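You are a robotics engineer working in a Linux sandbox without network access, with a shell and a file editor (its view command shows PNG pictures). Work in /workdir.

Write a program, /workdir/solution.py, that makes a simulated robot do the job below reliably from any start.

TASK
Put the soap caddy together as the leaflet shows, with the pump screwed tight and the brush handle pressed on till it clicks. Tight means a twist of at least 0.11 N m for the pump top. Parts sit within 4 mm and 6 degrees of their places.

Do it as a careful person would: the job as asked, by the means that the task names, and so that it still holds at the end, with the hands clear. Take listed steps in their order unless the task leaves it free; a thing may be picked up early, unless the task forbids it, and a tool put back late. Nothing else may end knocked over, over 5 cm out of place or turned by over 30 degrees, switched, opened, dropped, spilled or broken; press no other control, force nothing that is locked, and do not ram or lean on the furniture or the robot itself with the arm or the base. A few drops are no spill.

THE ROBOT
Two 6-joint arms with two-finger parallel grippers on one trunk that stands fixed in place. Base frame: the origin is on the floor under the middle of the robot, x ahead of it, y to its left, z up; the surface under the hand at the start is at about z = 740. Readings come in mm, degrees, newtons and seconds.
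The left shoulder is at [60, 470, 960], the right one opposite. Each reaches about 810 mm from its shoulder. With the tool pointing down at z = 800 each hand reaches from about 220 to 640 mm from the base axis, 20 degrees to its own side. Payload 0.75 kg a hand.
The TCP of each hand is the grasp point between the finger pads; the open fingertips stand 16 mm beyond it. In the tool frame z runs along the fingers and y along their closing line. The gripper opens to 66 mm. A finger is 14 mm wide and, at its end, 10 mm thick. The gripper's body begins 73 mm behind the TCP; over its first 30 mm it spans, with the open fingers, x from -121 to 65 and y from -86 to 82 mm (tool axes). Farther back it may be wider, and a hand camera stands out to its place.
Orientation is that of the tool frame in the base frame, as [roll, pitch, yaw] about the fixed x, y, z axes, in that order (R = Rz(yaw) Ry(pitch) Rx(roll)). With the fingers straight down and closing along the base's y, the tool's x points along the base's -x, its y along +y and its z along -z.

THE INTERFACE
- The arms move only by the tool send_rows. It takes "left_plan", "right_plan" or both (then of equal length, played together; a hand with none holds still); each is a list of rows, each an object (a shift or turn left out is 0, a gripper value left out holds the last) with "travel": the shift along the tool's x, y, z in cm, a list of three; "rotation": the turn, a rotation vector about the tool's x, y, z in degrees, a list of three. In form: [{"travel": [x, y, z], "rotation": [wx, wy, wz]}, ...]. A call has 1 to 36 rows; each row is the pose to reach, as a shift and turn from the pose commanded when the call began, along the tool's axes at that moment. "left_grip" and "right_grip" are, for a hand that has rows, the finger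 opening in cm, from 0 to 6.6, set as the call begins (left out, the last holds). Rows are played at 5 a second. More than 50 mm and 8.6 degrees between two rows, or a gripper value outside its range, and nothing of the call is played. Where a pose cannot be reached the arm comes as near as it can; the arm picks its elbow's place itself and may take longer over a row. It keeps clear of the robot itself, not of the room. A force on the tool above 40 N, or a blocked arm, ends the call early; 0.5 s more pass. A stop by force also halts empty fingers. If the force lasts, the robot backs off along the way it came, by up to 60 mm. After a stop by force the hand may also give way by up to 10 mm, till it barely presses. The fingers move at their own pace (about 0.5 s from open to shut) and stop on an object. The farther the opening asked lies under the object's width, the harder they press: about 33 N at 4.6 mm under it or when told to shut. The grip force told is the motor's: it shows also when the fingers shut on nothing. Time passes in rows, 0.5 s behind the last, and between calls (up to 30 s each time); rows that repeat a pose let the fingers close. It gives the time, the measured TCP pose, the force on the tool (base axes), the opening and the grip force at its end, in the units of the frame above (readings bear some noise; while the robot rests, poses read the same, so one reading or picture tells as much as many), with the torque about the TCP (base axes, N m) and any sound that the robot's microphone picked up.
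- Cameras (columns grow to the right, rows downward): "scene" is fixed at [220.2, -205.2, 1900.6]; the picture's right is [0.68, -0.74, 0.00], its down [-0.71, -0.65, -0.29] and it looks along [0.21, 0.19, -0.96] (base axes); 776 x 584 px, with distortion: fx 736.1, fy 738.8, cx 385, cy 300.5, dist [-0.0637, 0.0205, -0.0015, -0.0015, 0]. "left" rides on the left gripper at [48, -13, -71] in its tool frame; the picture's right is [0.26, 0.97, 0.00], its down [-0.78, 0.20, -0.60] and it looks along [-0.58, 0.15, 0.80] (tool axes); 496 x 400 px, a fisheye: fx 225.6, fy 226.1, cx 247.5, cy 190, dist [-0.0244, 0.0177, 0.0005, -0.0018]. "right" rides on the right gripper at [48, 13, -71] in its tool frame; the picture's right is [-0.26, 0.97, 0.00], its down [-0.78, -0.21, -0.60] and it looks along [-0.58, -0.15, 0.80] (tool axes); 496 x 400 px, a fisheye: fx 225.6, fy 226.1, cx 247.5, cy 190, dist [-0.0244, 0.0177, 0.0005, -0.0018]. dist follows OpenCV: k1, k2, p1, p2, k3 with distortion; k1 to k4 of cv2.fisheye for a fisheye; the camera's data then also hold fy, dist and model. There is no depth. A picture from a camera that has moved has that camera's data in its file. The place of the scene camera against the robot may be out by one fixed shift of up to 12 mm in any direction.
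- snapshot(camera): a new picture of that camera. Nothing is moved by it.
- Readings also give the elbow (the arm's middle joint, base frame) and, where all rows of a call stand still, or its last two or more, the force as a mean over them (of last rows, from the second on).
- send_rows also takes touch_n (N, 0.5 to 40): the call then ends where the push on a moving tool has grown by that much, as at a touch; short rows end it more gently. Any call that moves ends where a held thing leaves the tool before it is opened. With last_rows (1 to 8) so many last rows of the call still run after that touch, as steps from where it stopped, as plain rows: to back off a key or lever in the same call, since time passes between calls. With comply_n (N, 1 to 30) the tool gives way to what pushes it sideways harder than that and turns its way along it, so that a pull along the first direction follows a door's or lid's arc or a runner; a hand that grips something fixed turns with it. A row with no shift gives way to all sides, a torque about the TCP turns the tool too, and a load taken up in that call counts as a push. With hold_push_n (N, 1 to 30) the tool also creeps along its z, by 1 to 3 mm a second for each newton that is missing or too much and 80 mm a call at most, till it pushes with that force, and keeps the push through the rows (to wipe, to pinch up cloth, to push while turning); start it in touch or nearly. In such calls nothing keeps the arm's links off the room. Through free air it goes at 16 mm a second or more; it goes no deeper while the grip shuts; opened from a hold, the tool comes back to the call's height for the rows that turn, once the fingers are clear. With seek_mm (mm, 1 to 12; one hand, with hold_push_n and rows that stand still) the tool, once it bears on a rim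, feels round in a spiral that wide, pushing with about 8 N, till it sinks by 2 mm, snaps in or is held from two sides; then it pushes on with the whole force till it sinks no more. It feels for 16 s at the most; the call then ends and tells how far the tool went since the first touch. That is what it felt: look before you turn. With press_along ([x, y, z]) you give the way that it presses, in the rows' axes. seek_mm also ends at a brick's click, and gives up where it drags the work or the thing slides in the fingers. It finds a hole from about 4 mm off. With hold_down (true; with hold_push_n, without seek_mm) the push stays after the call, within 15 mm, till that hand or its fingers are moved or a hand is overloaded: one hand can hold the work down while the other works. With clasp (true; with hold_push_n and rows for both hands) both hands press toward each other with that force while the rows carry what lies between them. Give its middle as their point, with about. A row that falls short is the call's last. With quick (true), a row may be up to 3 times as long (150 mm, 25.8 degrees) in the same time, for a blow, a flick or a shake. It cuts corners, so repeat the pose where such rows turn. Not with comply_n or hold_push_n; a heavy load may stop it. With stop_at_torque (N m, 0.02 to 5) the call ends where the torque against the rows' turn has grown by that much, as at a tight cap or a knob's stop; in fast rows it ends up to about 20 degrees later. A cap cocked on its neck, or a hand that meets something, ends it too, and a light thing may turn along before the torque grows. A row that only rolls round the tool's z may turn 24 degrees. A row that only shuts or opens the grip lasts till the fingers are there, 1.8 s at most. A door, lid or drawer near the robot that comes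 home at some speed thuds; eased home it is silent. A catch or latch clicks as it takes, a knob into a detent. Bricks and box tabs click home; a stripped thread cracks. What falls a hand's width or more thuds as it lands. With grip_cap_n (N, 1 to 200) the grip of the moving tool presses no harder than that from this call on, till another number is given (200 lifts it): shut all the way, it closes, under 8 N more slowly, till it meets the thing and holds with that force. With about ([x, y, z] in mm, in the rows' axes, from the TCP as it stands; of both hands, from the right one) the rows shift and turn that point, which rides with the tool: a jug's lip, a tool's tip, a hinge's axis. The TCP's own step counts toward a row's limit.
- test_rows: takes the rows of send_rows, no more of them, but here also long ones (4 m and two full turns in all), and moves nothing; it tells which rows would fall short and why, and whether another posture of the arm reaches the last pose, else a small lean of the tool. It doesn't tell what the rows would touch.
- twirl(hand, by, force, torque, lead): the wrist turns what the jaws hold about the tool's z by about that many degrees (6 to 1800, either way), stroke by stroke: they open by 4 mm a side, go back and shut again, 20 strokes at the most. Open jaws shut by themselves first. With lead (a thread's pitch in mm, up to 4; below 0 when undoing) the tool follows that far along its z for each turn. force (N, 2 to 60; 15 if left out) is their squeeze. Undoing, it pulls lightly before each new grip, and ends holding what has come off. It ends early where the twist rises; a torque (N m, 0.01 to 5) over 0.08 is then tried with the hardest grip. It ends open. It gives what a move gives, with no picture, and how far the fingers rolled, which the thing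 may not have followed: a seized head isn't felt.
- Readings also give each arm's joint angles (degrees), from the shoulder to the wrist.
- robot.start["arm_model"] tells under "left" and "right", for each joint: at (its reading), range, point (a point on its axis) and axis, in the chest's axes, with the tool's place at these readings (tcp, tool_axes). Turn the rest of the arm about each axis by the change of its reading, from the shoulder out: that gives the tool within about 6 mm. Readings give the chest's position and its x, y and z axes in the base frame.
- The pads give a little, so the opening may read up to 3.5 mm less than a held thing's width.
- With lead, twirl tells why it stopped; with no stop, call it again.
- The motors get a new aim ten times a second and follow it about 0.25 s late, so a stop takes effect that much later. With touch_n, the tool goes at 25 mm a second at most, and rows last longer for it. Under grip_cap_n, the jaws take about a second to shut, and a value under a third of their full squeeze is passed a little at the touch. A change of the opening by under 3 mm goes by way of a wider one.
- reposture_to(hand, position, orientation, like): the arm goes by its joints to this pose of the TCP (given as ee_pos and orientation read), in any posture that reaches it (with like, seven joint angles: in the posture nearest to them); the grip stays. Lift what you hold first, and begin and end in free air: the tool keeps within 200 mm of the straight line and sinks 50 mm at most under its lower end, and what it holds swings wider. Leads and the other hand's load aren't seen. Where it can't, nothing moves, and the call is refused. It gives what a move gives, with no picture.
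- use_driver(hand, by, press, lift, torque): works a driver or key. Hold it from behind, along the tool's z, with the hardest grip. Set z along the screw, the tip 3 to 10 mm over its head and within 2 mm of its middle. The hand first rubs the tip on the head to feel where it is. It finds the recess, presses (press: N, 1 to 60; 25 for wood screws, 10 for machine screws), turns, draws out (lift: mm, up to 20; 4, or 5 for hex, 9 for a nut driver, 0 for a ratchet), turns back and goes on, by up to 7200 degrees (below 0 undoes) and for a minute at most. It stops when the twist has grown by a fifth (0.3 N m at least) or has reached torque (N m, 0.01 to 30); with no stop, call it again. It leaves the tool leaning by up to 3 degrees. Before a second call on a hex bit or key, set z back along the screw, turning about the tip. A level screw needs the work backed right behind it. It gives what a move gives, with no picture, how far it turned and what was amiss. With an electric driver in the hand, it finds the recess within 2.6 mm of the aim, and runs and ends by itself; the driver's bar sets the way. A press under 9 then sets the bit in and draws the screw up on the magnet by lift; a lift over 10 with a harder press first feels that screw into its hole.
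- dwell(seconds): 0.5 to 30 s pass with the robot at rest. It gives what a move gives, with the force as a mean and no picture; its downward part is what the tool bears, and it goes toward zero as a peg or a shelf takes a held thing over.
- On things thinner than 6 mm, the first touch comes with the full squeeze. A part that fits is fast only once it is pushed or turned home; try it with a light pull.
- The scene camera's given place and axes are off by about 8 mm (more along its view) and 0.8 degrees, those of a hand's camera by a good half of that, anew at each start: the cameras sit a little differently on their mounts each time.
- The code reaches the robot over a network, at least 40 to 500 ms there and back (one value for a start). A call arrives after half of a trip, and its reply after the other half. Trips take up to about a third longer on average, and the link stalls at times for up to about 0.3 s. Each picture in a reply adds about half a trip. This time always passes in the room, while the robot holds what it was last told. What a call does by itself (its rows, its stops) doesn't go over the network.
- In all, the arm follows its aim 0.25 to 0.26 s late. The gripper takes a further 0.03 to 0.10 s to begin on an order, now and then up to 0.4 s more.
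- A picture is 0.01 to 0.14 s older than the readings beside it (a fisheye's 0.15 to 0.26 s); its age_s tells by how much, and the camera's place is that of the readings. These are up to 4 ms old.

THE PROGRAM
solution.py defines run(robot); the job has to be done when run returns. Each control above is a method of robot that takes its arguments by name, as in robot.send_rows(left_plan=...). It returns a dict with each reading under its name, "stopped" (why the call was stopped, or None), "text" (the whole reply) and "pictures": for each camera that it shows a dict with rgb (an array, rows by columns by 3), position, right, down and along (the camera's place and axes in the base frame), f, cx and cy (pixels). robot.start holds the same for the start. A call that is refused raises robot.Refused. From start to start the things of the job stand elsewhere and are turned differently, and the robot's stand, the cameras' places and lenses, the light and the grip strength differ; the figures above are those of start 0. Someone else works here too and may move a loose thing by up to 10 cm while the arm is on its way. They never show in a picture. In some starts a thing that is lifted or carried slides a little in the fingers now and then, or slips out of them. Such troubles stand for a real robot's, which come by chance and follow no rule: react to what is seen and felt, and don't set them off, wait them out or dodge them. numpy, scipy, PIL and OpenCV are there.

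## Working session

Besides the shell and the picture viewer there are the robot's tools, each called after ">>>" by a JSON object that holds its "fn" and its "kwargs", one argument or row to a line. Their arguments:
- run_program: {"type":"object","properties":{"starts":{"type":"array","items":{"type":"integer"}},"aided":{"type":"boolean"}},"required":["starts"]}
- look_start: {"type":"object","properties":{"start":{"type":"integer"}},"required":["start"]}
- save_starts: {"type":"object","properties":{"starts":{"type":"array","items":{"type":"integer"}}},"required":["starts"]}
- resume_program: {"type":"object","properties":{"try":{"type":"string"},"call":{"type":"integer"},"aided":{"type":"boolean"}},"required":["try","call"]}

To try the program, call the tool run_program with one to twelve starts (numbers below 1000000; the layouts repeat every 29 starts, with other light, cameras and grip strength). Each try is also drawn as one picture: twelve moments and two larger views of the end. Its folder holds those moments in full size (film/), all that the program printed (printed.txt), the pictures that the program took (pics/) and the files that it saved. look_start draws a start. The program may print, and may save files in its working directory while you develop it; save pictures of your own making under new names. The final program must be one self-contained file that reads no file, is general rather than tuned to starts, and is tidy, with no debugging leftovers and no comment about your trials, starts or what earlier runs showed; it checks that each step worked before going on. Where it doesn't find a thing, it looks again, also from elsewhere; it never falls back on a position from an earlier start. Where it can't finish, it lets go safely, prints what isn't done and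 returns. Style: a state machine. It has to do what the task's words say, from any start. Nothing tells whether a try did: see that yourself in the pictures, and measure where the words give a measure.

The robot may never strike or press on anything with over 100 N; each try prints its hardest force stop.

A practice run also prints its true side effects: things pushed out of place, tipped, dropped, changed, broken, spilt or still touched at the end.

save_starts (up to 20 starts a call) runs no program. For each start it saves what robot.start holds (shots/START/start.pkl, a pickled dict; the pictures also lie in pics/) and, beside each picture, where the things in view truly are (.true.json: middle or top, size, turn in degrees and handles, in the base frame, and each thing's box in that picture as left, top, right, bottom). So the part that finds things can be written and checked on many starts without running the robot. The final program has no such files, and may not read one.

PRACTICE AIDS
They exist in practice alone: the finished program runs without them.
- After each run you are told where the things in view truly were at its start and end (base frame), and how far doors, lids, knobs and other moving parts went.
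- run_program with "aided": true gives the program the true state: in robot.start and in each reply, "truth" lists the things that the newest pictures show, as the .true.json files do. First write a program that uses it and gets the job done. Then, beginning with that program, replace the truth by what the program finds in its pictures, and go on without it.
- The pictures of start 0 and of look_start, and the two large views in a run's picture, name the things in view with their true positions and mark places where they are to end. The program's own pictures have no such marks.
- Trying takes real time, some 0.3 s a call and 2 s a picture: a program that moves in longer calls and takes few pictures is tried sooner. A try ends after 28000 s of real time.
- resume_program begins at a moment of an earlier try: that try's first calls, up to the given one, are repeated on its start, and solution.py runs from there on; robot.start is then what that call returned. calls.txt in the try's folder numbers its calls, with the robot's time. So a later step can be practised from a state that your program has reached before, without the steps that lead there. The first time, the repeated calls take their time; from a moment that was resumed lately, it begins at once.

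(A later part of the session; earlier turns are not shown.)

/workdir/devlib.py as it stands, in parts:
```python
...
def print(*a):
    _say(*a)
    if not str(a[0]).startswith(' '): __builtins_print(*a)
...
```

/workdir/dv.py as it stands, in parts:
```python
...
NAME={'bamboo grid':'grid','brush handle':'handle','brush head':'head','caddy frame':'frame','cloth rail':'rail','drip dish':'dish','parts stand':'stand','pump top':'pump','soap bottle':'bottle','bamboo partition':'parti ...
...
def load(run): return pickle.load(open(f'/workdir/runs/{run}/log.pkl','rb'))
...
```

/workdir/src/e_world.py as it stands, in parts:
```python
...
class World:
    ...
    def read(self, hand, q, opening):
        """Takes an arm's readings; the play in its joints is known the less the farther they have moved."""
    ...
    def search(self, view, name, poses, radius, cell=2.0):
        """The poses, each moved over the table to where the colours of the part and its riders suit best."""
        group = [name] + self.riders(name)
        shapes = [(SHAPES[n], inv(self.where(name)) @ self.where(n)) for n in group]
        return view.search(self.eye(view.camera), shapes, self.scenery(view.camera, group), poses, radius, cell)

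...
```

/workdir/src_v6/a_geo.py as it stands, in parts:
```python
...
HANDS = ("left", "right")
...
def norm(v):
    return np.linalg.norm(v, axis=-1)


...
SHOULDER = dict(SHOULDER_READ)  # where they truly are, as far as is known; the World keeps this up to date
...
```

```bash
cd /workdir; export OMP_NUM_THREADS=1 OPENBLAS_NUM_THREADS=1; cat > t36.py <<'EOF'
from dv import *
import re
R=sys.argv[1]; L=load(R)['log']; tr=open(f'runs/{R}/trace.txt').read()
a=int(re.search(r'(\d+) wind',tr)[1]); b=int(re.findall(r'(\d+) face',tr)[-1])+10
last=None
for e in L:
    if a-3<=e['n']<=b and e['name']=='send_rows':
        r=e['r']; h='left' if 'left_plan' in e['k'] else 'right'
        T={NAME.get(t['name']):t for t in r.get('truth',[]) if 'centre' in t}
        p,bo=T.get('pump'),T.get('bottle')
        if not p or not bo: print(e['n'],'-'); continue
        rel=(p['yaw']-bo['yaw'])%360
        if r[h+'_gripper_width']<35 or len(sys.argv)>2: print(e['n'],len(e['k'][h+'_plan']),'roll',r[h+'_joint angles'][6],'z',r[h+'_ee_pos'][2],'F',r[h+'_wrist_force'],'M',r[h+'_moment'],'pump',p['centre'][2],p['yaw'],p.get('tilt'),'bottle',bo['centre'],bo['yaw'],bo.get('tilt'),'rel',rel,r.get('heard') or '')
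EOF
python t36.py 044_start203
```

```text
260 1 roll 82.0 z 878.6 F [1.0, -2.8, 6.5] M [0.12, 0.08, 0.02] pump 856.0 -62.0 0 bottle [366.0, 80.0, 813.0] -179.0 0 rel 117.0 
261 9 roll 27.3 z 870.5 F [1.2, -3.9, 17.5] M [0.08, 0.07, 0.04] pump 855.0 -106.0 1 bottle [364.0, 81.0, 813.0] -179.0 1 rel 73.0 
262 8 roll -35.0 z 870.3 F [-0.6, 0.2, 8.0] M [-0.14, -0.31, 0.05] pump 855.0 -168.0 1 bottle [363.0, 82.0, 813.0] 177.0 1 rel 15.0 
263 8 roll -97.7 z 869.5 F [1.1, -2.2, 8.3] M [-0.12, -0.13, 0.05] pump 855.0 130.0 1 bottle [362.0, 82.0, 813.0] 177.0 1 rel 313.0 
264 1 roll -97.9 z 869.5 F [3.5, -6.0, 1.9] M [0.05, 0.03, -0.02] pump 855.0 129.0 1 bottle [362.0, 82.0, 813.0] 177.0 1 rel 312.0 
269 1 roll 94.7 z 877.3 F [0.7, -0.4, 6.0] M [0.05, 0.02, 0.04] pump 855.0 129.0 0 bottle [362.0, 81.0, 813.0] 177.0 0 rel 312.0 
270 9 roll 40.0 z 871.0 F [1.6, -4.0, 17.5] M [-0.13, 0.11, 0.06] pump 854.0 77.0 1 bottle [362.0, 81.0, 813.0] 177.0 1 rel 260.0 
271 8 roll -22.7 z 870.8 F [0.1, -1.0, 8.4] M [-0.15, -0.22, 0.06] pump 854.0 15.0 1 bottle [362.0, 82.0, 813.0] 177.0 1 rel 198.0 
272 8 roll -85.1 z 869.9 F [3.6, -5.3, 8.9] M [-0.04, -0.18, 0.07] pump 853.0 -48.0 1 bottle [362.0, 82.0, 813.0] 177.0 1 rel 135.0 
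273 1 roll -85.2 z 869.9 F [2.1, -5.7, 1.2] M [0.12, 0.03, 0.01] pump 853.0 -48.0 1 bottle [362.0, 82.0, 813.0] 177.0 1 rel 135.0 
278 1 roll 96.3 z 875.0 F [-0.3, 0.0, 2.4] M [0.07, 0.01, 0.0] pump 853.0 -48.0 0 bottle [362.0, 81.0, 813.0] 177.0 0 rel 135.0 
279 9 roll 41.9 z 867.4 F [2.7, -4.9, 15.5] M [-0.2, -0.01, 0.07] pump 852.0 -92.0 1 bottle [362.0, 82.0, 813.0] 177.0 1 rel 91.0 
280 8 roll -21.1 z 867.2 F [2.6, -3.8, 9.3] M [-0.09, -0.18, 0.07] pump 852.0 -155.0 2 bottle [361.0, 83.0, 813.0] 177.0 2 rel 28.0 
281 8 roll -83.1 z 866.6 F [2.8, -2.7, 5.4] M [-0.23, -0.43, 0.14] pump 852.0 144.0 3 bottle [363.0, 83.0, 814.0] 170.0 3 rel 334.0 
282 1 roll -83.5 z 866.7 F [-1.3, 0.0, -0.1] M [-0.1, -0.2, -0.04] pump 852.0 144.0 3 bottle [363.0, 83.0, 814.0] 169.0 3 rel 335.0 
287 1 roll 107.3 z 877.1 F [-0.4, 1.3, 3.3] M [0.07, 0.03, -0.04] pump 852.0 143.0 0 bottle [362.0, 80.0, 813.0] 169.0 0 rel 334.0 
288 9 roll 52.5 z 867.8 F [2.0, -3.2, 13.7] M [-0.43, -0.07, 0.03] pump 851.0 99.0 1 bottle [362.0, 81.0, 813.0] 168.0 1 rel 291.0 
289 8 roll -10.1 z 867.9 F [4.2, -5.9, 9.5] M [0.07, -0.08, 0.04] pump 852.0 36.0 2 bottle [362.0, 83.0, 813.0] 168.0 2 rel 228.0 
290 8 roll -72.5 z 867.3 F [2.8, -3.3, 9.6] M [0.12, -0.15, 0.05] pump 851.0 -26.0 2 bottle [363.0, 83.0, 814.0] 168.0 2 rel 166.0 
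291 1 roll -72.6 z 867.5 F [-2.3, 1.8, 0.5] M [-0.13, -0.07, 0.0] pump 852.0 -26.0 2 bottle [363.0, 83.0, 814.0] 167.0 2 rel 167.0 
297 1 roll 116.5 z 872.7 F [0.4, 0.4, 4.9] M [0.07, 0.03, -0.02] pump 850.0 -27.0 0 bottle [362.0, 80.0, 813.0] 167.0 0 rel 166.0 
298 9 roll 62.2 z 865.4 F [3.8, -3.6, 16.5] M [-0.05, -0.06, 0.09] pump 850.0 -71.0 0 bottle [362.0, 82.0, 813.0] 162.0 0 rel 127.0 
299 8 roll -0.6 z 865.4 F [2.9, -3.6, 11.2] M [-0.04, -0.08, 0.04] pump 850.0 -133.0 1 bottle [362.0, 81.0, 813.0] 150.0 1 rel 77.0 
300 8 roll -62.5 z 865.5 F [3.6, -3.6, 9.8] M [0.05, -0.25, 0.21] pump 850.0 165.0 2 bottle [362.0, 81.0, 813.0] 113.0 2 rel 52.0 
301 1 roll -62.7 z 865.6 F [2.5, -1.4, 4.3] M [0.2, 0.05, 0.04] pump 850.0 165.0 2 bottle [362.0, 81.0, 814.0] 113.0 2 rel 52.0 
307 1 roll 128.7 z 873.5 F [0.9, 0.0, 3.1] M [0.07, -0.05, -0.01] pump 850.0 165.0 0 bottle [362.0, 80.0, 813.0] 113.0 0 rel 52.0 
308 9 roll 75.3 z 864.6 F [3.1, -4.1, 16.5] M [-0.33, -0.3, 0.22] pump 849.0 124.0 0 bottle [362.0, 81.0, 813.0] 83.0 0 rel 41.0 
309 8 roll 12.6 z 865.0 F [4.0, -5.2, 14.9] M [-0.13, -0.02, 0.17] pump 849.0 61.0 1 bottle [361.0, 81.0, 813.0] 21.0 1 rel 40.0 
310 8 roll -50.1 z 865.3 F [2.9, -3.4, 14.4] M [-0.1, -0.45, 0.19] pump 850.0 -2.0 2 bottle [362.0, 81.0, 813.0] -32.0 2 rel 30.0 
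311 1 roll -50.4 z 865.4 F [1.0, -3.7, 4.6] M [0.32, 0.15, 0.04] pump 850.0 -2.0 2 bottle [362.0, 81.0, 813.0] -32.0 1 rel 30.0 
316 1 roll 142.0 z 874.4 F [0.6, -1.4, 5.4] M [0.14, -0.02, 0.01] pump 849.0 -2.0 1 bottle [363.0, 79.0, 813.0] -32.0 1 rel 30.0 
317 9 roll 87.8 z 864.6 F [2.4, -2.8, 18.0] M [-0.34, -0.41, 0.17] pump 849.0 -45.0 0 bottle [362.0, 82.0, 813.0] -62.0 0 rel 17.0 
318 8 roll 25.6 z 864.9 F [4.2, -6.4, 12.7] M [-0.28, 0.05, 0.16] pump 849.0 -108.0 1 bottle [361.0, 81.0, 813.0] -123.0 1 rel 15.0 
319 8 roll -37.1 z 865.2 F [2.4, -2.0, 13.6] M [0.0, -0.37, 0.19] pump 849.0 -170.0 2 bottle [362.0, 82.0, 813.0] 179.0 2 rel 11.0 
320 1 roll -37.3 z 865.5 F [-0.2, 0.4, 0.0] M [-0.19, -0.15, 0.02] pump 850.0 -170.0 2 bottle [362.0, 81.0, 814.0] 179.0 2 rel 11.0 
325 1 roll 154.2 z 871.5 F [0.1, 0.4, 4.4] M [0.08, -0.03, 0.06] pump 849.0 -170.0 0 bottle [362.0, 79.0, 813.0] 179.0 0 rel 11.0 
326 36 roll -122.8 z 871.7 F [-1.0, 1.1, 0.5] M [-0.09, 0.07, -0.02] pump 849.0 -87.0 1 bottle [365.0, 77.0, 813.0] -90.0 1 rel 3.0 
327 5 roll -135.6 z 871.8 F [-1.1, 2.8, 0.2] M [-0.08, -0.08, -0.04] pump 849.0 -100.0 1 bottle [363.0, 79.0, 813.0] -102.0 1 rel 2.0 
328 1 roll -135.8 z 871.5 F [2.2, -2.9, 3.0] M [0.2, 0.13, 0.06] pump 849.0 -100.0 0 bottle [363.0, 79.0, 813.0] -103.0 0 rel 3.0 
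```

```bash
cd /workdir; export OMP_NUM_THREADS=1 OPENBLAS_NUM_THREADS=1; cat > t37.py <<'EOF'
from dv import *
import re,glob
for f in sorted(glob.glob('runs/0[34][0-9]_start*/trace.txt')):
    R=f[5:-10]
    if int(R[:3])<int(sys.argv[1]): continue
    tr=open(f).read()
    if ' wind ' not in tr or ' face ' not in tr: continue
    L=load(R)['log']
    a=int(re.search(r'(\d+) wind',tr)[1]); b=int(re.findall(r'(\d+) face',tr)[-1])+10
    last=None; out=[]; tot=0; tilt=0; z0=None; cur=[]
    for e in L:
        if a<=e['n']<=b and e['name']=='send_rows':
            r=e['r']; h='left' if 'left_plan' in e['k'] else 'right'
            T={NAME.get(t['name']):t for t in r.get('truth',[]) if 'centre' in t}
            p,bo=T.get('pump'),T.get('bottle')
            if not p or not bo: continue
            rel=(p['yaw']-bo['yaw'])%360; z0=z0 or p['centre'][2]
            if r[h+'_gripper_width']<35:
                d=0 if last is None else (last-rel+180)%360-180; tot+=d; cur.append(d); tilt=max(tilt,bo.get('tilt',0)); last=rel; z=p['centre'][2]
            elif cur: out.append(int(sum(cur))); cur=[]
    print(R,'lay',int(R.split('start')[1])%29,h[0],'z',z0,z,'tot',tot,'tilt',tilt,'rel',last,out)
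EOF
python t37.py 39
```

```text
039_start159 lay 14 r z 856.0 848.0 tot 1080.0 tilt 2 rel 301.0 [176, 177, 176, 175, 176, 175, 19, 7, -1]
039_start160 lay 15 r z 856.0 847.0 tot 1063.0 tilt 1 rel 286.0 [170, 177, 174, 179, 140, 179, 29, 12, 3, 0]
039_start161 lay 16 l z 856.0 848.0 tot 1075.0 tilt 1 rel 39.0 [179, 178, 178, 178, 178, 175, 9, 0, 0]
039_start162 lay 17 r z 856.0 847.0 tot 1080.0 tilt 2 rel 117.0 [177, 178, 179, 178, 177, 177, 14, 0, 0]
039_start163 lay 18 l z 856.0 847.0 tot 1074.0 tilt 1 rel 339.0 [177, 177, 178, 179, 177, 177, 6, 4, -1]
039_start165 lay 20 r z 856.0 847.0 tot 1074.0 tilt 2 rel 24.0 [171, 169, 174, 169, 169, 169, 45, 4, 3, 1]
039_start167 lay 22 l z 856.0 847.0 tot 1080.0 tilt 1 rel 198.0 [176, 177, 178, 177, 180, 177, 14, 1, 0]
039_start169 lay 24 l z 856.0 848.0 tot 1075.0 tilt 1 rel 330.0 [178, 178, 178, 179, 178, 176, 3, 5, 0]
039_start170 lay 25 l z 856.0 847.0 tot 1074.0 tilt 2 rel 99.0 [176, 177, 177, 178, 177, 178, 11, 1, 0]
039_start171 lay 26 l z 856.0 847.0 tot 1075.0 tilt 1 rel 109.0 [178, 179, 178, 177, 178, 176, 4, 1, 4, 1, -1]
040_start116 lay 0 r z 856.0 848.0 tot 1072.0 tilt 1 rel 138.0 [174, 175, 179, 178, 177, 178, 12, -1, 0]
040_start124 lay 8 r z 856.0 847.0 tot 1073.0 tilt 1 rel 278.0 [178, 178, 178, 179, 178, 175, 6, 2, 0, -1]
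040_start135 lay 19 l z 856.0 847.0 tot 1071.0 tilt 1 rel 339.0 [178, 179, 178, 179, 177, 178, 2, 0]
040_start172 lay 27 r z 856.0 847.0 tot 1074.0 tilt 1 rel 239.0 [179, 178, 174, 176, 175, 175, 15, 2, 0, 0]
040_start174 lay 0 r z 856.0 847.0 tot 1073.0 tilt 1 rel 128.0 [176, 178, 178, 179, 177, 176, 5, 4, 0]
040_start175 lay 1 r z 856.0 847.0 tot 1073.0 tilt 1 rel 121.0 [177, 178, 179, 178, 178, 175, 8, 0, -1, 1]
040_start176 lay 2 r z 856.0 847.0 tot 1081.0 tilt 1 rel 205.0 [179, 178, 179, 178, 178, 175, 13, 0, 1, 0]
040_start31 lay 2 l z 856.0 847.0 tot 1073.0 tilt 1 rel 215.0 [178, 177, 180, 179, 178, 172, 8, 1, 0, 0]
041_start173 lay 28 l z 856.0 847.0 tot 1081.0 tilt 1 rel 2.0 [178, 178, 179, 178, 178, 177, 13, -1, 1]
041_start177 lay 3 l z 856.0 847.0 tot 1080.0 tilt 1 rel 46.0 [178, 180, 178, 180, 179, 173, 13, -1, 0]
041_start178 lay 4 r z 856.0 847.0 tot 1074.0 tilt 1 rel 289.0 [178, 178, 177, 177, 179, 176, 9, 0, 0]
041_start179 lay 5 r z 856.0 848.0 tot 1081.0 tilt 1 rel 128.0 [179, 178, 180, 178, 180, 171, 7, 8, 0]
041_start180 lay 6 l z 856.0 847.0 tot 1077.0 tilt 2 rel 249.0 [178, 177, 179, 179, 179, 174, 3, 8, 0]
041_start182 lay 8 l z 856.0 847.0 tot 1080.0 tilt 1 rel 268.0 [179, 177, 177, 179, 177, 176, 15, 0]
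041_start5156 lay 23 r z 856.0 847.0 tot 1072.0 tilt 1 rel 145.0 [178, 178, 177, 178, 177, 176, 6, 2, 0, 0]
041_start57 lay 28 l z 856.0 847.0 tot 1078.0 tilt 1 rel 6.0 [178, 179, 179, 178, 179, 175, 5, 5, 0]
041_start81 lay 23 r z 856.0 847.0 tot 1073.0 tilt 1 rel 0.0 [178, 179, 178, 179, 177, 176, 7, -1]
042_start181 lay 7 r z 856.0 847.0 tot 1075.0 tilt 1 rel 202.0 [178, 177, 178, 178, 179, 175, 10, 0, 0, 1, -1]
042_start183 lay 9 l z 856.0 847.0 tot 1074.0 tilt 1 rel 122.0 [179, 180, 180, 179, 179, 172, 2, 3, 0]
042_start184 lay 10 r z 856.0 847.0 tot 1064.0 tilt 1 rel 334.0 [168, 177, 176, 177, 174, 178, 14, 0]
042_start185 lay 11 r z 856.0 847.0 tot 1072.0 tilt 1 rel 313.0 [178, 178, 178, 178, 179, 175, 5, 1]
042_start186 lay 12 l z 856.0 847.0 tot 1080.0 tilt 1 rel 287.0 [178, 177, 177, 179, 178, 177, 14, -1, 1, -1]
042_start187 lay 13 r z 856.0 847.0 tot 1079.0 tilt 2 rel 172.0 [178, 178, 178, 177, 178, 175, 6, -1, 10, 1]
042_start188 lay 14 r z 856.0 847.0 tot 1068.0 tilt 1 rel 332.0 [176, 174, 178, 177, 180, 92, 91, 0]
042_start189 lay 15 r z 856.0 847.0 tot 1080.0 tilt 1 rel 273.0 [176, 176, 176, 178, 179, 179, 16, 0, 0, 0]
042_start190 lay 16 l z 856.0 847.0 tot 1074.0 tilt 2 rel 40.0 [178, 179, 178, 177, 180, 176, 6, 0]
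043_start191 lay 17 r z 856.0 849.0 tot 1076.0 tilt 2 rel 131.0 [179, 176, 177, 179, 178, 176, 10, 1, 0]
043_start192 lay 18 l z 856.0 847.0 tot 1080.0 tilt 2 rel 337.0 [178, 178, 178, 180, 177, 176, 13, 0]
043_start193 lay 19 l z 856.0 847.0 tot 1080.0 tilt 1 rel 318.0 [178, 178, 178, 179, 178, 177, 11, 1]
043_start195 lay 21 r z 856.0 848.0 tot 965.0 tilt 2 rel 240.0 [174, 162, 175, 177, 176, 77, 24, 0]
043_start196 lay 22 l z 757.0 848.0 tot 1139.0 tilt 2 rel 280.0 [130, -2, 178, 176, 176, 177, 179, 74, 52, 0]
043_start197 lay 23 l z 856.0 847.0 tot 1080.0 tilt 1 rel 137.0 [178, 178, 179, 178, 177, 175, 9, 6, 0]
043_start198 lay 24 r z 856.0 847.0 tot 1079.0 tilt 2 rel 326.0 [179, 179, 179, 177, 179, 177, 3, 1, 5, 0]
043_start199 lay 25 l z 856.0 847.0 tot 1080.0 tilt 1 rel 136.0 [178, 178, 178, 178, 178, 176, 14, 0]
043_start200 lay 26 r z 856.0 847.0 tot 1080.0 tilt 3 rel 104.0 [175, 177, 175, 176, 176, 177, 17, 7, 0, 0]
044_start189 lay 15 r z 856.0 847.0 tot 1080.0 tilt 1 rel 268.0 [176, 176, 176, 177, 177, 174, 16, 7, 1]
044_start194 lay 20 l z 856.0 847.0 tot 1080.0 tilt 2 rel 16.0 [179, 174, 178, 176, 178, 133, 42, 20, 0]
044_start201 lay 27 l z 856.0 847.0 tot 1080.0 tilt 1 rel 223.0 [178, 177, 178, 176, 177, 177, 18, -1, 0]
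044_start202 lay 28 l z 856.0 847.0 tot 1080.0 tilt 3 rel 120.0 [177, 178, 177, 170, 179, 177, 22, 0, 0]
044_start203 lay 0 l z 856.0 849.0 tot 834.0 tilt 3 rel 3.0 [165, 177, 160, 168, 115, 22, 19, 8]
044_start204 lay 1 r z 856.0 847.0 tot 1080.0 tilt 1 rel 94.0 [178, 179, 178, 179, 178, 172, 9, 1, 6, 0]
044_start205 lay 2 l z 856.0 847.0 tot 1080.0 tilt 3 rel 105.0 [177, 178, 177, 180, 179, 178, 11, 0, 0, 0]
044_start206 lay 3 l z 856.0 847.0 tot 1079.0 tilt 1 rel 122.0 [178, 179, 178, 178, 179, 177, 11, -1]
044_start207 lay 4 r z 856.0 847.0 tot 1080.0 tilt 2 rel 144.0 [178, 178, 179, 179, 176, 177, 13, 0, 0]
044_start208 lay 5 l z 856.0 847.0 tot 1060.0 tilt 4 rel 41.0 [166, 165, 169, 169, 176, 18, 22, 175, 0]
```

```bash
cd /workdir; export OMP_NUM_THREADS=1 OPENBLAS_NUM_THREADS=1; cat > t38.py <<'EOF'
from dv import *
import re,glob
for f in sorted(glob.glob('runs/0[34][0-9]_start*/trace.txt')):
    R=f[5:-10]
    if int(R[:3])<int(sys.argv[1]): continue
    tr=open(f).read()
    if ' wind ' not in tr or ' face ' not in tr: continue
    L=load(R)['log']
    a=int(re.search(r'(\d+) wind',tr)[1]); b=int(re.findall(r'(\d+) face',tr)[-1])
    last=None; out=[]; cur=[]; zs=[]; drops=[]; ws=[]; gf=0
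    for e in L:
        if a<=e['n']<=b and e['name']=='send_rows':
            r=e['r']; h='left' if 'left_plan' in e['k'] else 'right'
            T={NAME.get(t['name']):t for t in r.get('truth',[]) if 'centre' in t}
            p,bo=T.get('pump'),T.get('bottle')
            if not p or not bo: continue
            rel=(p['yaw']-bo['yaw'])%360
            if r[h+'_gripper_width']<35:
                d=0 if last is None else (last-rel+180)%360-180; cur.append(d); last=rel; zs.append(r[h+'_ee_pos'][2]); gf=r[h+'_grip_force']; ws.append(r[h+'_gripper_width'])
            elif cur:
                if len(zs)>3: out.append(f'{int(sum(cur))}:{zs[0]-zs[1]:.0f}/{zs[0]-zs[3]:.0f}')
                cur=[]; zs=[]
    print(R,h[0],'gf',round(gf),'w',np.round([min(ws),max(ws)],1),' '.join(out))
EOF
python t38.py 41; sed -n '/^def bottle_shape/,/^$/p' src/b_shape.py; sed -n '/^def finger_shape/,/^$/p' src/c_hand.py
```

```text
041_start173 l gf 33 w [28.6 28.9] 178:1/3 178:2/3 179:1/2 178:1/2 178:1/2 177:1/2 13:1/1 -1:1/1
041_start177 l gf 23 w [28.8 29.4] 178:1/3 180:2/4 178:1/3 180:1/3 179:2/3 173:1/2 13:1/2 -1:1/3
041_start178 r gf 29 w [28.5 29.4] 178:1/2 178:1/2 177:1/2 177:1/3 179:1/3 176:2/3 9:1/4 0:4/4
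041_start179 l gf 24 w [28.4 29.2] 179:7/8 178:2/3 180:1/3 178:2/4 180:2/3 171:2/3 7:1/4 8:1/5
041_start180 l gf 33 w [28.6 29.2] 178:2/3 177:2/3 179:1/3 179:2/4 179:2/3 174:1/3 3:4/4 8:4/4
041_start182 l gf 32 w [28.8 29.2] 179:1/2 177:1/2 177:1/2 179:1/2 177:1/2 176:1/2 15:1/3
041_start5156 l gf 33 w [28.2 29.3] 178:2/3 178:2/3 177:2/4 178:2/3 177:1/4 176:2/3 6:4/4 2:3/4 0:4/4
041_start57 l gf 32 w [28.3 28.9] 178:2/3 179:1/3 179:2/3 178:1/2 179:1/3 175:1/3 5:1/1 5:1/1
041_start81 l gf 32 w [29.  29.1] 178:1/2 179:1/3 178:1/2 179:1/2 177:1/2 176:1/3 7:1/1
042_start181 l gf 33 w [28.6 29.4] 178:1/2 177:1/2 178:1/2 178:2/3 179:1/2 175:1/2 10:1/3 0:1/2 0:0/4 1:1/2
042_start183 l gf 31 w [28.4 29.1] 179:2/3 180:2/3 180:1/2 179:1/2 179:1/3 172:1/2 2:1/2 3:0/2
042_start184 l gf 31 w [28.5 29.2] 168:6/8 177:1/4 176:3/5 177:3/5 174:4/6 178:2/3 14:4/4
042_start185 l gf 28 w [29.  29.3] 178:1/2 178:1/2 178:1/2 178:1/2 179:1/2 175:2/2 5:0/1
042_start186 l gf 33 w [28.6 29.2] 178:1/2 177:1/2 177:1/2 179:1/2 178:1/3 177:1/2 14:1/5 -1:2/4 1:1/1
042_start187 r gf 30 w [28.3 29.5] 178:1/3 178:1/3 178:1/3 177:1/3 178:1/2 175:1/2 6:2/4 -1:4/4 10:1/3
042_start188 r gf 32 w [28.8 29.1] 176:2/3 174:2/4 178:1/3 177:2/3 180:3/4 92:2/7 91:2/4
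042_start189 l gf 27 w [28.4 29.4] 176:6/7 176:4/5 176:4/6 178:4/5 179:3/4 179:4/5 16:6/6 0:4/4 0:6/5
042_start190 l gf 33 w [28.2 28.8] 178:1/2 179:1/2 178:1/2 177:1/2 180:1/2 176:1/2 6:1/1
043_start191 l gf 22 w [28.7 29.9] 179:1/3 176:2/4 177:1/3 179:2/4 178:2/4 176:5/6 10:6/6 1:7/6
043_start192 l gf 33 w [28.8 29.4] 178:1/2 178:1/2 178:1/2 180:1/3 177:1/3 176:1/5 13:3/3
043_start193 l gf 33 w [28.4 29.1] 178:1/2 178:1/2 178:1/2 179:1/2 178:1/3 177:1/3 11:3/3
043_start195 r gf 27 w [28.4 29.4] 174:6/9 162:8/9 175:4/5 177:3/4 176:5/6 77:10/10 24:7/7
043_start196 l gf 22 w [28.5 29.5] -2:5/6 178:3/5 176:2/4 176:3/4 177:2/3 179:2/4 74:8/8 52:8/7
043_start197 l gf 32 w [28.6 29.3] 178:1/2 178:1/2 179:2/2 178:2/3 177:1/3 175:1/2 9:4/4 6:5/5
043_start198 l gf 29 w [28.5 29.3] 179:1/3 179:1/2 179:1/3 177:1/2 179:1/2 177:1/3 3:4/5 1:7/7 5:5/5
043_start199 l gf 33 w [28.6 29.2] 178:1/3 178:2/3 178:2/3 178:1/3 178:2/3 176:2/3 14:2/4
043_start200 l gf 28 w [28.3 29.3] 175:3/4 177:2/4 175:3/5 176:3/4 176:3/4 177:2/4 17:5/5 7:7/7 0:5/5
044_start189 l gf 27 w [28.4 29.3] 176:5/6 176:4/5 176:4/6 177:4/5 177:3/4 174:8/9 16:7/8 7:7/7
044_start194 l gf 25 w [28.5 29.5] 179:3/4 174:2/5 178:4/5 176:4/5 178:3/5 133:8/9 42:8/8 20:5/6
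044_start201 l gf 31 w [28.5 29.5] 178:1/2 177:1/3 178:1/4 176:2/2 177:1/3 177:2/4 18:5/5 -1:5/5
044_start202 l gf 29 w [28.4 29.3] 177:2/3 178:1/2 177:1/3 170:2/10 179:1/3 177:3/4 22:6/5 0:5/5
044_start203 l gf 26 w [28.4 29.2] 165:8/9 177:6/7 160:8/8 168:9/10 115:7/7 22:9/8 19:10/9
044_start204 l gf 30 w [28.6 29.5] 178:1/2 179:1/3 178:1/3 179:2/3 178:2/3 172:2/3 9:5/5 1:5/5 6:5/6
044_start205 l gf 30 w [28.5 29.2] 177:2/4 178:2/3 177:2/3 180:2/3 179:2/3 178:2/3 11:4/5 0:4/4 0:6/6
044_start206 l gf 33 w [28.7 29.1] 178:1/2 179:1/2 178:1/2 178:1/2 179:2/3 177:2/3 11:1/2
044_start207 r gf 30 w [28.3 29.4] 178:2/3 178:1/3 179:1/3 179:1/2 176:3/4 177:2/3 13:4/5 0:1/2
044_start208 l gf 20 w [28.7 29.6] 166:8/9 165:10/11 169:9/10 169:8/8 176:5/6 18:7/6 22:9/9 175:2/5
def bottle_shape():
    s = Shape()
    s.turned(ORANGE, [(24.3, 0), (24.3, 83), (12.6, 93.6)])
    s.turned(ORANGE, [(10.8, 93.6), (10.8, 110)])
    for r, z in ((24.3, 0), (10.8, 110), (8.3, 110)):
        s.circle(r, z)
    s.circle(24.3, 83, smooth=True)
    return s.done()

def finger_shape(opening):
    s = Shape()
    for u in SIDES:
        tip, knee, root, window = ((p + [0, opening / 2, 0]) * [1, u, 1] for p in (FINGER_TIP, FINGER_KNEE, FINGER_ROOT, FINGER_WINDOW))
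        s.solid(ROBOT, np.r_[tip, knee])
        s.solid(ROBOT, np.r_[knee, root])
        s.box(GROUND, (-7.3, u * opening / 2, -12), (7.3, u * (opening / 2 + 9.5), 16.5), 0)
        s.line(0.75 * tip[0] + 0.25 * tip[1], 0.25 * tip[0] + 0.75 * tip[1], 1.5)
        s.line(0.97 * tip[1] + 0.03 * knee[2], knee[2], 2)
        s.line(0.3 * tip[0] + 0.7 * knee[0], 0.96 * tip[0] + 0.04 * knee[0], 2)
        s.line(*window, 2)
    return s.done()
```

```bash
cd /workdir; export OMP_NUM_THREADS=1 OPENBLAS_NUM_THREADS=1; cat > t39.py <<'EOF'
from dv import *
import re,glob
rows=[]
for f in sorted(glob.glob('runs/0[34][0-9]_start*/trace.txt')):
    R=f[5:-10]
    if int(R[:3])<int(sys.argv[1]): continue
    tr=open(f).read()
    if ' wind ' not in tr or ' face ' not in tr: continue
    L=load(R)['log']
    a=int(re.findall(r'(\d+) wind',tr)[-1]); b=int(re.findall(r'(\d+) face',tr)[-1])
    cur=[]; S=[]
    for e in L:
        if a<=e['n']<=b and e['name']=='send_rows':
            r=e['r']; h='left' if 'left_plan' in e['k'] else 'right'
            if r[h+'_gripper_width']<35: cur.append((r[h+'_ee_pos'][2],r[h+'_grip_force'],r[h+'_wrist_force'][2],r[h+'_gripper_width'])); hh=h; pos=r[h+'_ee_pos']
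            elif cur:
                if len(cur)>3: S.append(np.array(cur[:4]))
                cur=[]
    S=np.array(S[:5]); gfs=[e['r'][h+'_grip_force'] for e in L for h in HANDS if e['name']=='send_rows' and e['r'] and h==hh and e['r'][h+'_grip_force']>8]
    rows.append((np.mean(S[:,0,0]-S[:,1,0]),f"{R} lay {int(R.split('start')[1])%29} {hh[0]} at {np.round(pos[:2])} reach {norm(np.array(pos[:2])-SHOULDER[hh][:2]):.0f} drop {np.mean(S[:,0,0]-S[:,1,0]):.1f} gf {S[:,:,1].mean(0).round()} run {np.percentile(gfs,[10,50,90]).round()} Fz {S[:,:,2].mean(0).round()}"))
for r in sorted(rows): print(r[1])
EOF
python t39.py 40
```

```text
042_start186 lay 12 l at [409. 134.] reach 484 drop 0.9 gf [33. 33. 33. 33.] run [33. 33. 33.] Fz [ 4. 23. 24. 22.]
042_start190 lay 16 l at [338.  78.] reach 481 drop 0.9 gf [33. 33. 33. 33.] run [33. 33. 33.] Fz [ 5. 20. 20. 21.]
043_start192 lay 18 l at [348.  67.] reach 495 drop 1.0 gf [33. 33. 33. 33.] run [32. 33. 33.] Fz [ 4. 22. 23. 23.]
041_start182 lay 8 l at [310. 223.] reach 352 drop 1.0 gf [33. 33. 33. 33.] run [32. 33. 33.] Fz [ 5. 21. 21. 21.]
040_start124 lay 8 l at [310. 223.] reach 352 drop 1.0 gf [33. 33. 33. 33.] run [33. 33. 33.] Fz [ 5. 21. 21. 21.]
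041_start178 lay 4 r at [306. -41.] reach 495 drop 1.0 gf [29. 29. 29. 29.] run [29. 29. 29.] Fz [ 4. 22. 22. 20.]
043_start198 lay 24 l at [339. 179.] reach 403 drop 1.0 gf [29. 29. 29. 29.] run [28. 29. 29.] Fz [ 5. 20. 20. 22.]
040_start175 lay 1 l at [303. 160.] reach 394 drop 1.1 gf [33. 33. 33. 33.] run [33. 33. 33.] Fz [ 4. 21. 19. 20.]
040_start174 lay 0 l at [365.  78.] reach 496 drop 1.1 gf [30. 30. 30. 30.] run [28. 30. 30.] Fz [ 4. 22. 22. 20.]
041_start81 lay 23 l at [303.  38.] reach 496 drop 1.1 gf [32. 32. 32. 32.] run [32. 32. 32.] Fz [ 4. 23. 22. 23.]
043_start193 lay 19 l at [355. 170.] reach 420 drop 1.1 gf [33. 33. 33. 33.] run [33. 33. 33.] Fz [ 5. 23. 23. 21.]
042_start187 lay 13 r at [ 351. -164.] reach 422 drop 1.1 gf [30. 30. 30. 30.] run [30. 30. 30.] Fz [ 5. 20. 21. 19.]
042_start185 lay 11 l at [351. 130.] reach 448 drop 1.1 gf [28. 28. 28. 28.] run [28. 28. 28.] Fz [ 4. 21. 20. 20.]
040_start135 lay 19 l at [354. 168.] reach 422 drop 1.2 gf [33. 33. 33. 33.] run [33. 33. 33.] Fz [ 4. 21. 22. 20.]
042_start183 lay 9 l at [299. 142.] reach 406 drop 1.2 gf [31. 31. 31. 31.] run [31. 31. 31.] Fz [ 3. 21. 21. 21.]
044_start201 lay 27 l at [361.  79.] reach 494 drop 1.2 gf [33. 33. 33. 33.] run [31. 33. 33.] Fz [ 5. 23. 22. 20.]
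042_start181 lay 7 l at [376. 143.] reach 454 drop 1.2 gf [33. 33. 33. 33.] run [32. 33. 33.] Fz [ 4. 21. 21. 20.]
041_start173 lay 28 l at [361. 122.] reach 460 drop 1.3 gf [33. 33. 33. 33.] run [33. 33. 33.] Fz [ 4. 22. 22. 22.]
044_start204 lay 1 l at [299. 160.] reach 391 drop 1.3 gf [32. 32. 32. 32.] run [31. 32. 32.] Fz [ 4. 20. 18. 18.]
043_start197 lay 23 l at [302.  38.] reach 495 drop 1.4 gf [32. 32. 32. 32.] run [32. 32. 32.] Fz [ 5. 22. 20. 20.]
044_start206 lay 3 l at [398. 122.] reach 485 drop 1.4 gf [33. 33. 33. 33.] run [33. 33. 33.] Fz [ 4. 23. 21. 21.]
040_start176 lay 2 l at [373. 154.] reach 445 drop 1.5 gf [33. 33. 33. 33.] run [33. 33. 33.] Fz [ 4. 20. 18. 21.]
041_start57 lay 28 l at [362. 121.] reach 462 drop 1.5 gf [32. 32. 32. 32.] run [32. 32. 32.] Fz [ 3. 22. 20. 19.]
044_start207 lay 4 r at [305. -42.] reach 493 drop 1.5 gf [30. 30. 30. 30.] run [29. 30. 30.] Fz [ 4. 20. 20. 20.]
043_start199 lay 25 l at [314. 143.] reach 414 drop 1.6 gf [33. 33. 33. 33.] run [32. 33. 33.] Fz [ 5. 21. 21. 21.]
044_start202 lay 28 l at [358. 121.] reach 459 drop 1.6 gf [29. 29. 29. 29.] run [29. 29. 29.] Fz [ 4. 20. 18. 19.]
041_start5156 lay 23 l at [307.  37.] reach 498 drop 1.6 gf [33. 33. 33. 33.] run [32. 33. 33.] Fz [ 4. 22. 21. 20.]
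041_start177 lay 3 l at [396. 122.] reach 484 drop 1.6 gf [23. 23. 23. 23.] run [23. 23. 23.] Fz [ 6. 20. 20. 20.]
040_start31 lay 2 l at [375. 154.] reach 446 drop 1.6 gf [33. 33. 33. 33.] run [33. 33. 33.] Fz [ 4. 21. 21. 19.]
043_start191 lay 17 l at [354.  70.] reach 496 drop 1.6 gf [23. 23. 23. 23.] run [22. 23. 23.] Fz [ 3. 21. 19. 18.]
041_start180 lay 6 l at [394. 161.] reach 455 drop 1.6 gf [33. 33. 33. 33.] run [32. 33. 33.] Fz [ 3. 20. 19. 16.]
044_start205 lay 2 l at [372. 154.] reach 444 drop 1.8 gf [32. 32. 32. 32.] run [32. 32. 32.] Fz [ 4. 19. 19. 18.]
042_start188 lay 14 r at [354. -28.] reach 531 drop 1.9 gf [33. 33. 33. 33.] run [33. 33. 33.] Fz [ 3. 21. 19. 16.]
043_start196 lay 22 l at [291.  59.] reach 471 drop 2.4 gf [23. 23. 23. 23.] run [22. 23. 23.] Fz [ 5. 19. 16. 15.]
041_start179 lay 5 l at [377. 107.] reach 482 drop 2.7 gf [24. 24. 24. 24.] run [24. 24. 24.] Fz [ 5. 20. 17. 17.]
040_start116 lay 0 l at [366.  79.] reach 496 drop 2.8 gf [31. 31. 31. 31.] run [30. 31. 31.] Fz [ 4. 20. 17. 15.]
043_start200 lay 26 l at [303. 163.] reach 392 drop 2.9 gf [27. 27. 27. 27.] run [26. 27. 27.] Fz [ 4. 17. 13. 13.]
044_start194 lay 20 l at [403. 103.] reach 502 drop 3.3 gf [25. 25. 25. 25.] run [25. 25. 25.] Fz [ 5. 19. 15. 16.]
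042_start184 lay 10 l at [339.  34.] reach 517 drop 3.5 gf [32. 32. 32. 32.] run [32. 32. 32.] Fz [ 5. 19. 16. 16.]
044_start189 lay 15 l at [293.  64.] reach 468 drop 3.8 gf [28. 28. 28. 28.] run [27. 28. 28.] Fz [ 6. 19. 13. 15.]
040_start172 lay 27 l at [361.  80.] reach 493 drop 3.8 gf [27. 27. 27. 27.] run [26. 27. 27.] Fz [ 3. 20. 16. 16.]
042_start189 lay 15 l at [298.  64.] reach 470 drop 4.2 gf [28. 28. 28. 28.] run [27. 28. 28.] Fz [ 6. 19. 12. 13.]
043_start195 lay 21 r at [408. -15.] reach 573 drop 5.4 gf [28. 28. 28. 27.] run [27. 28. 28.] Fz [ 2. 19. 16. 15.]
044_start203 lay 0 l at [365.  80.] reach 495 drop 7.7 gf [26. 25. 25. 25.] run [25. 26. 26.] Fz [ 5. 16.  9.  8.]
044_start208 lay 5 l at [377. 107.] reach 482 drop 8.0 gf [21. 21. 20. 20.] run [20. 21. 21.] Fz [ 3. 14.  9.  7.]
```

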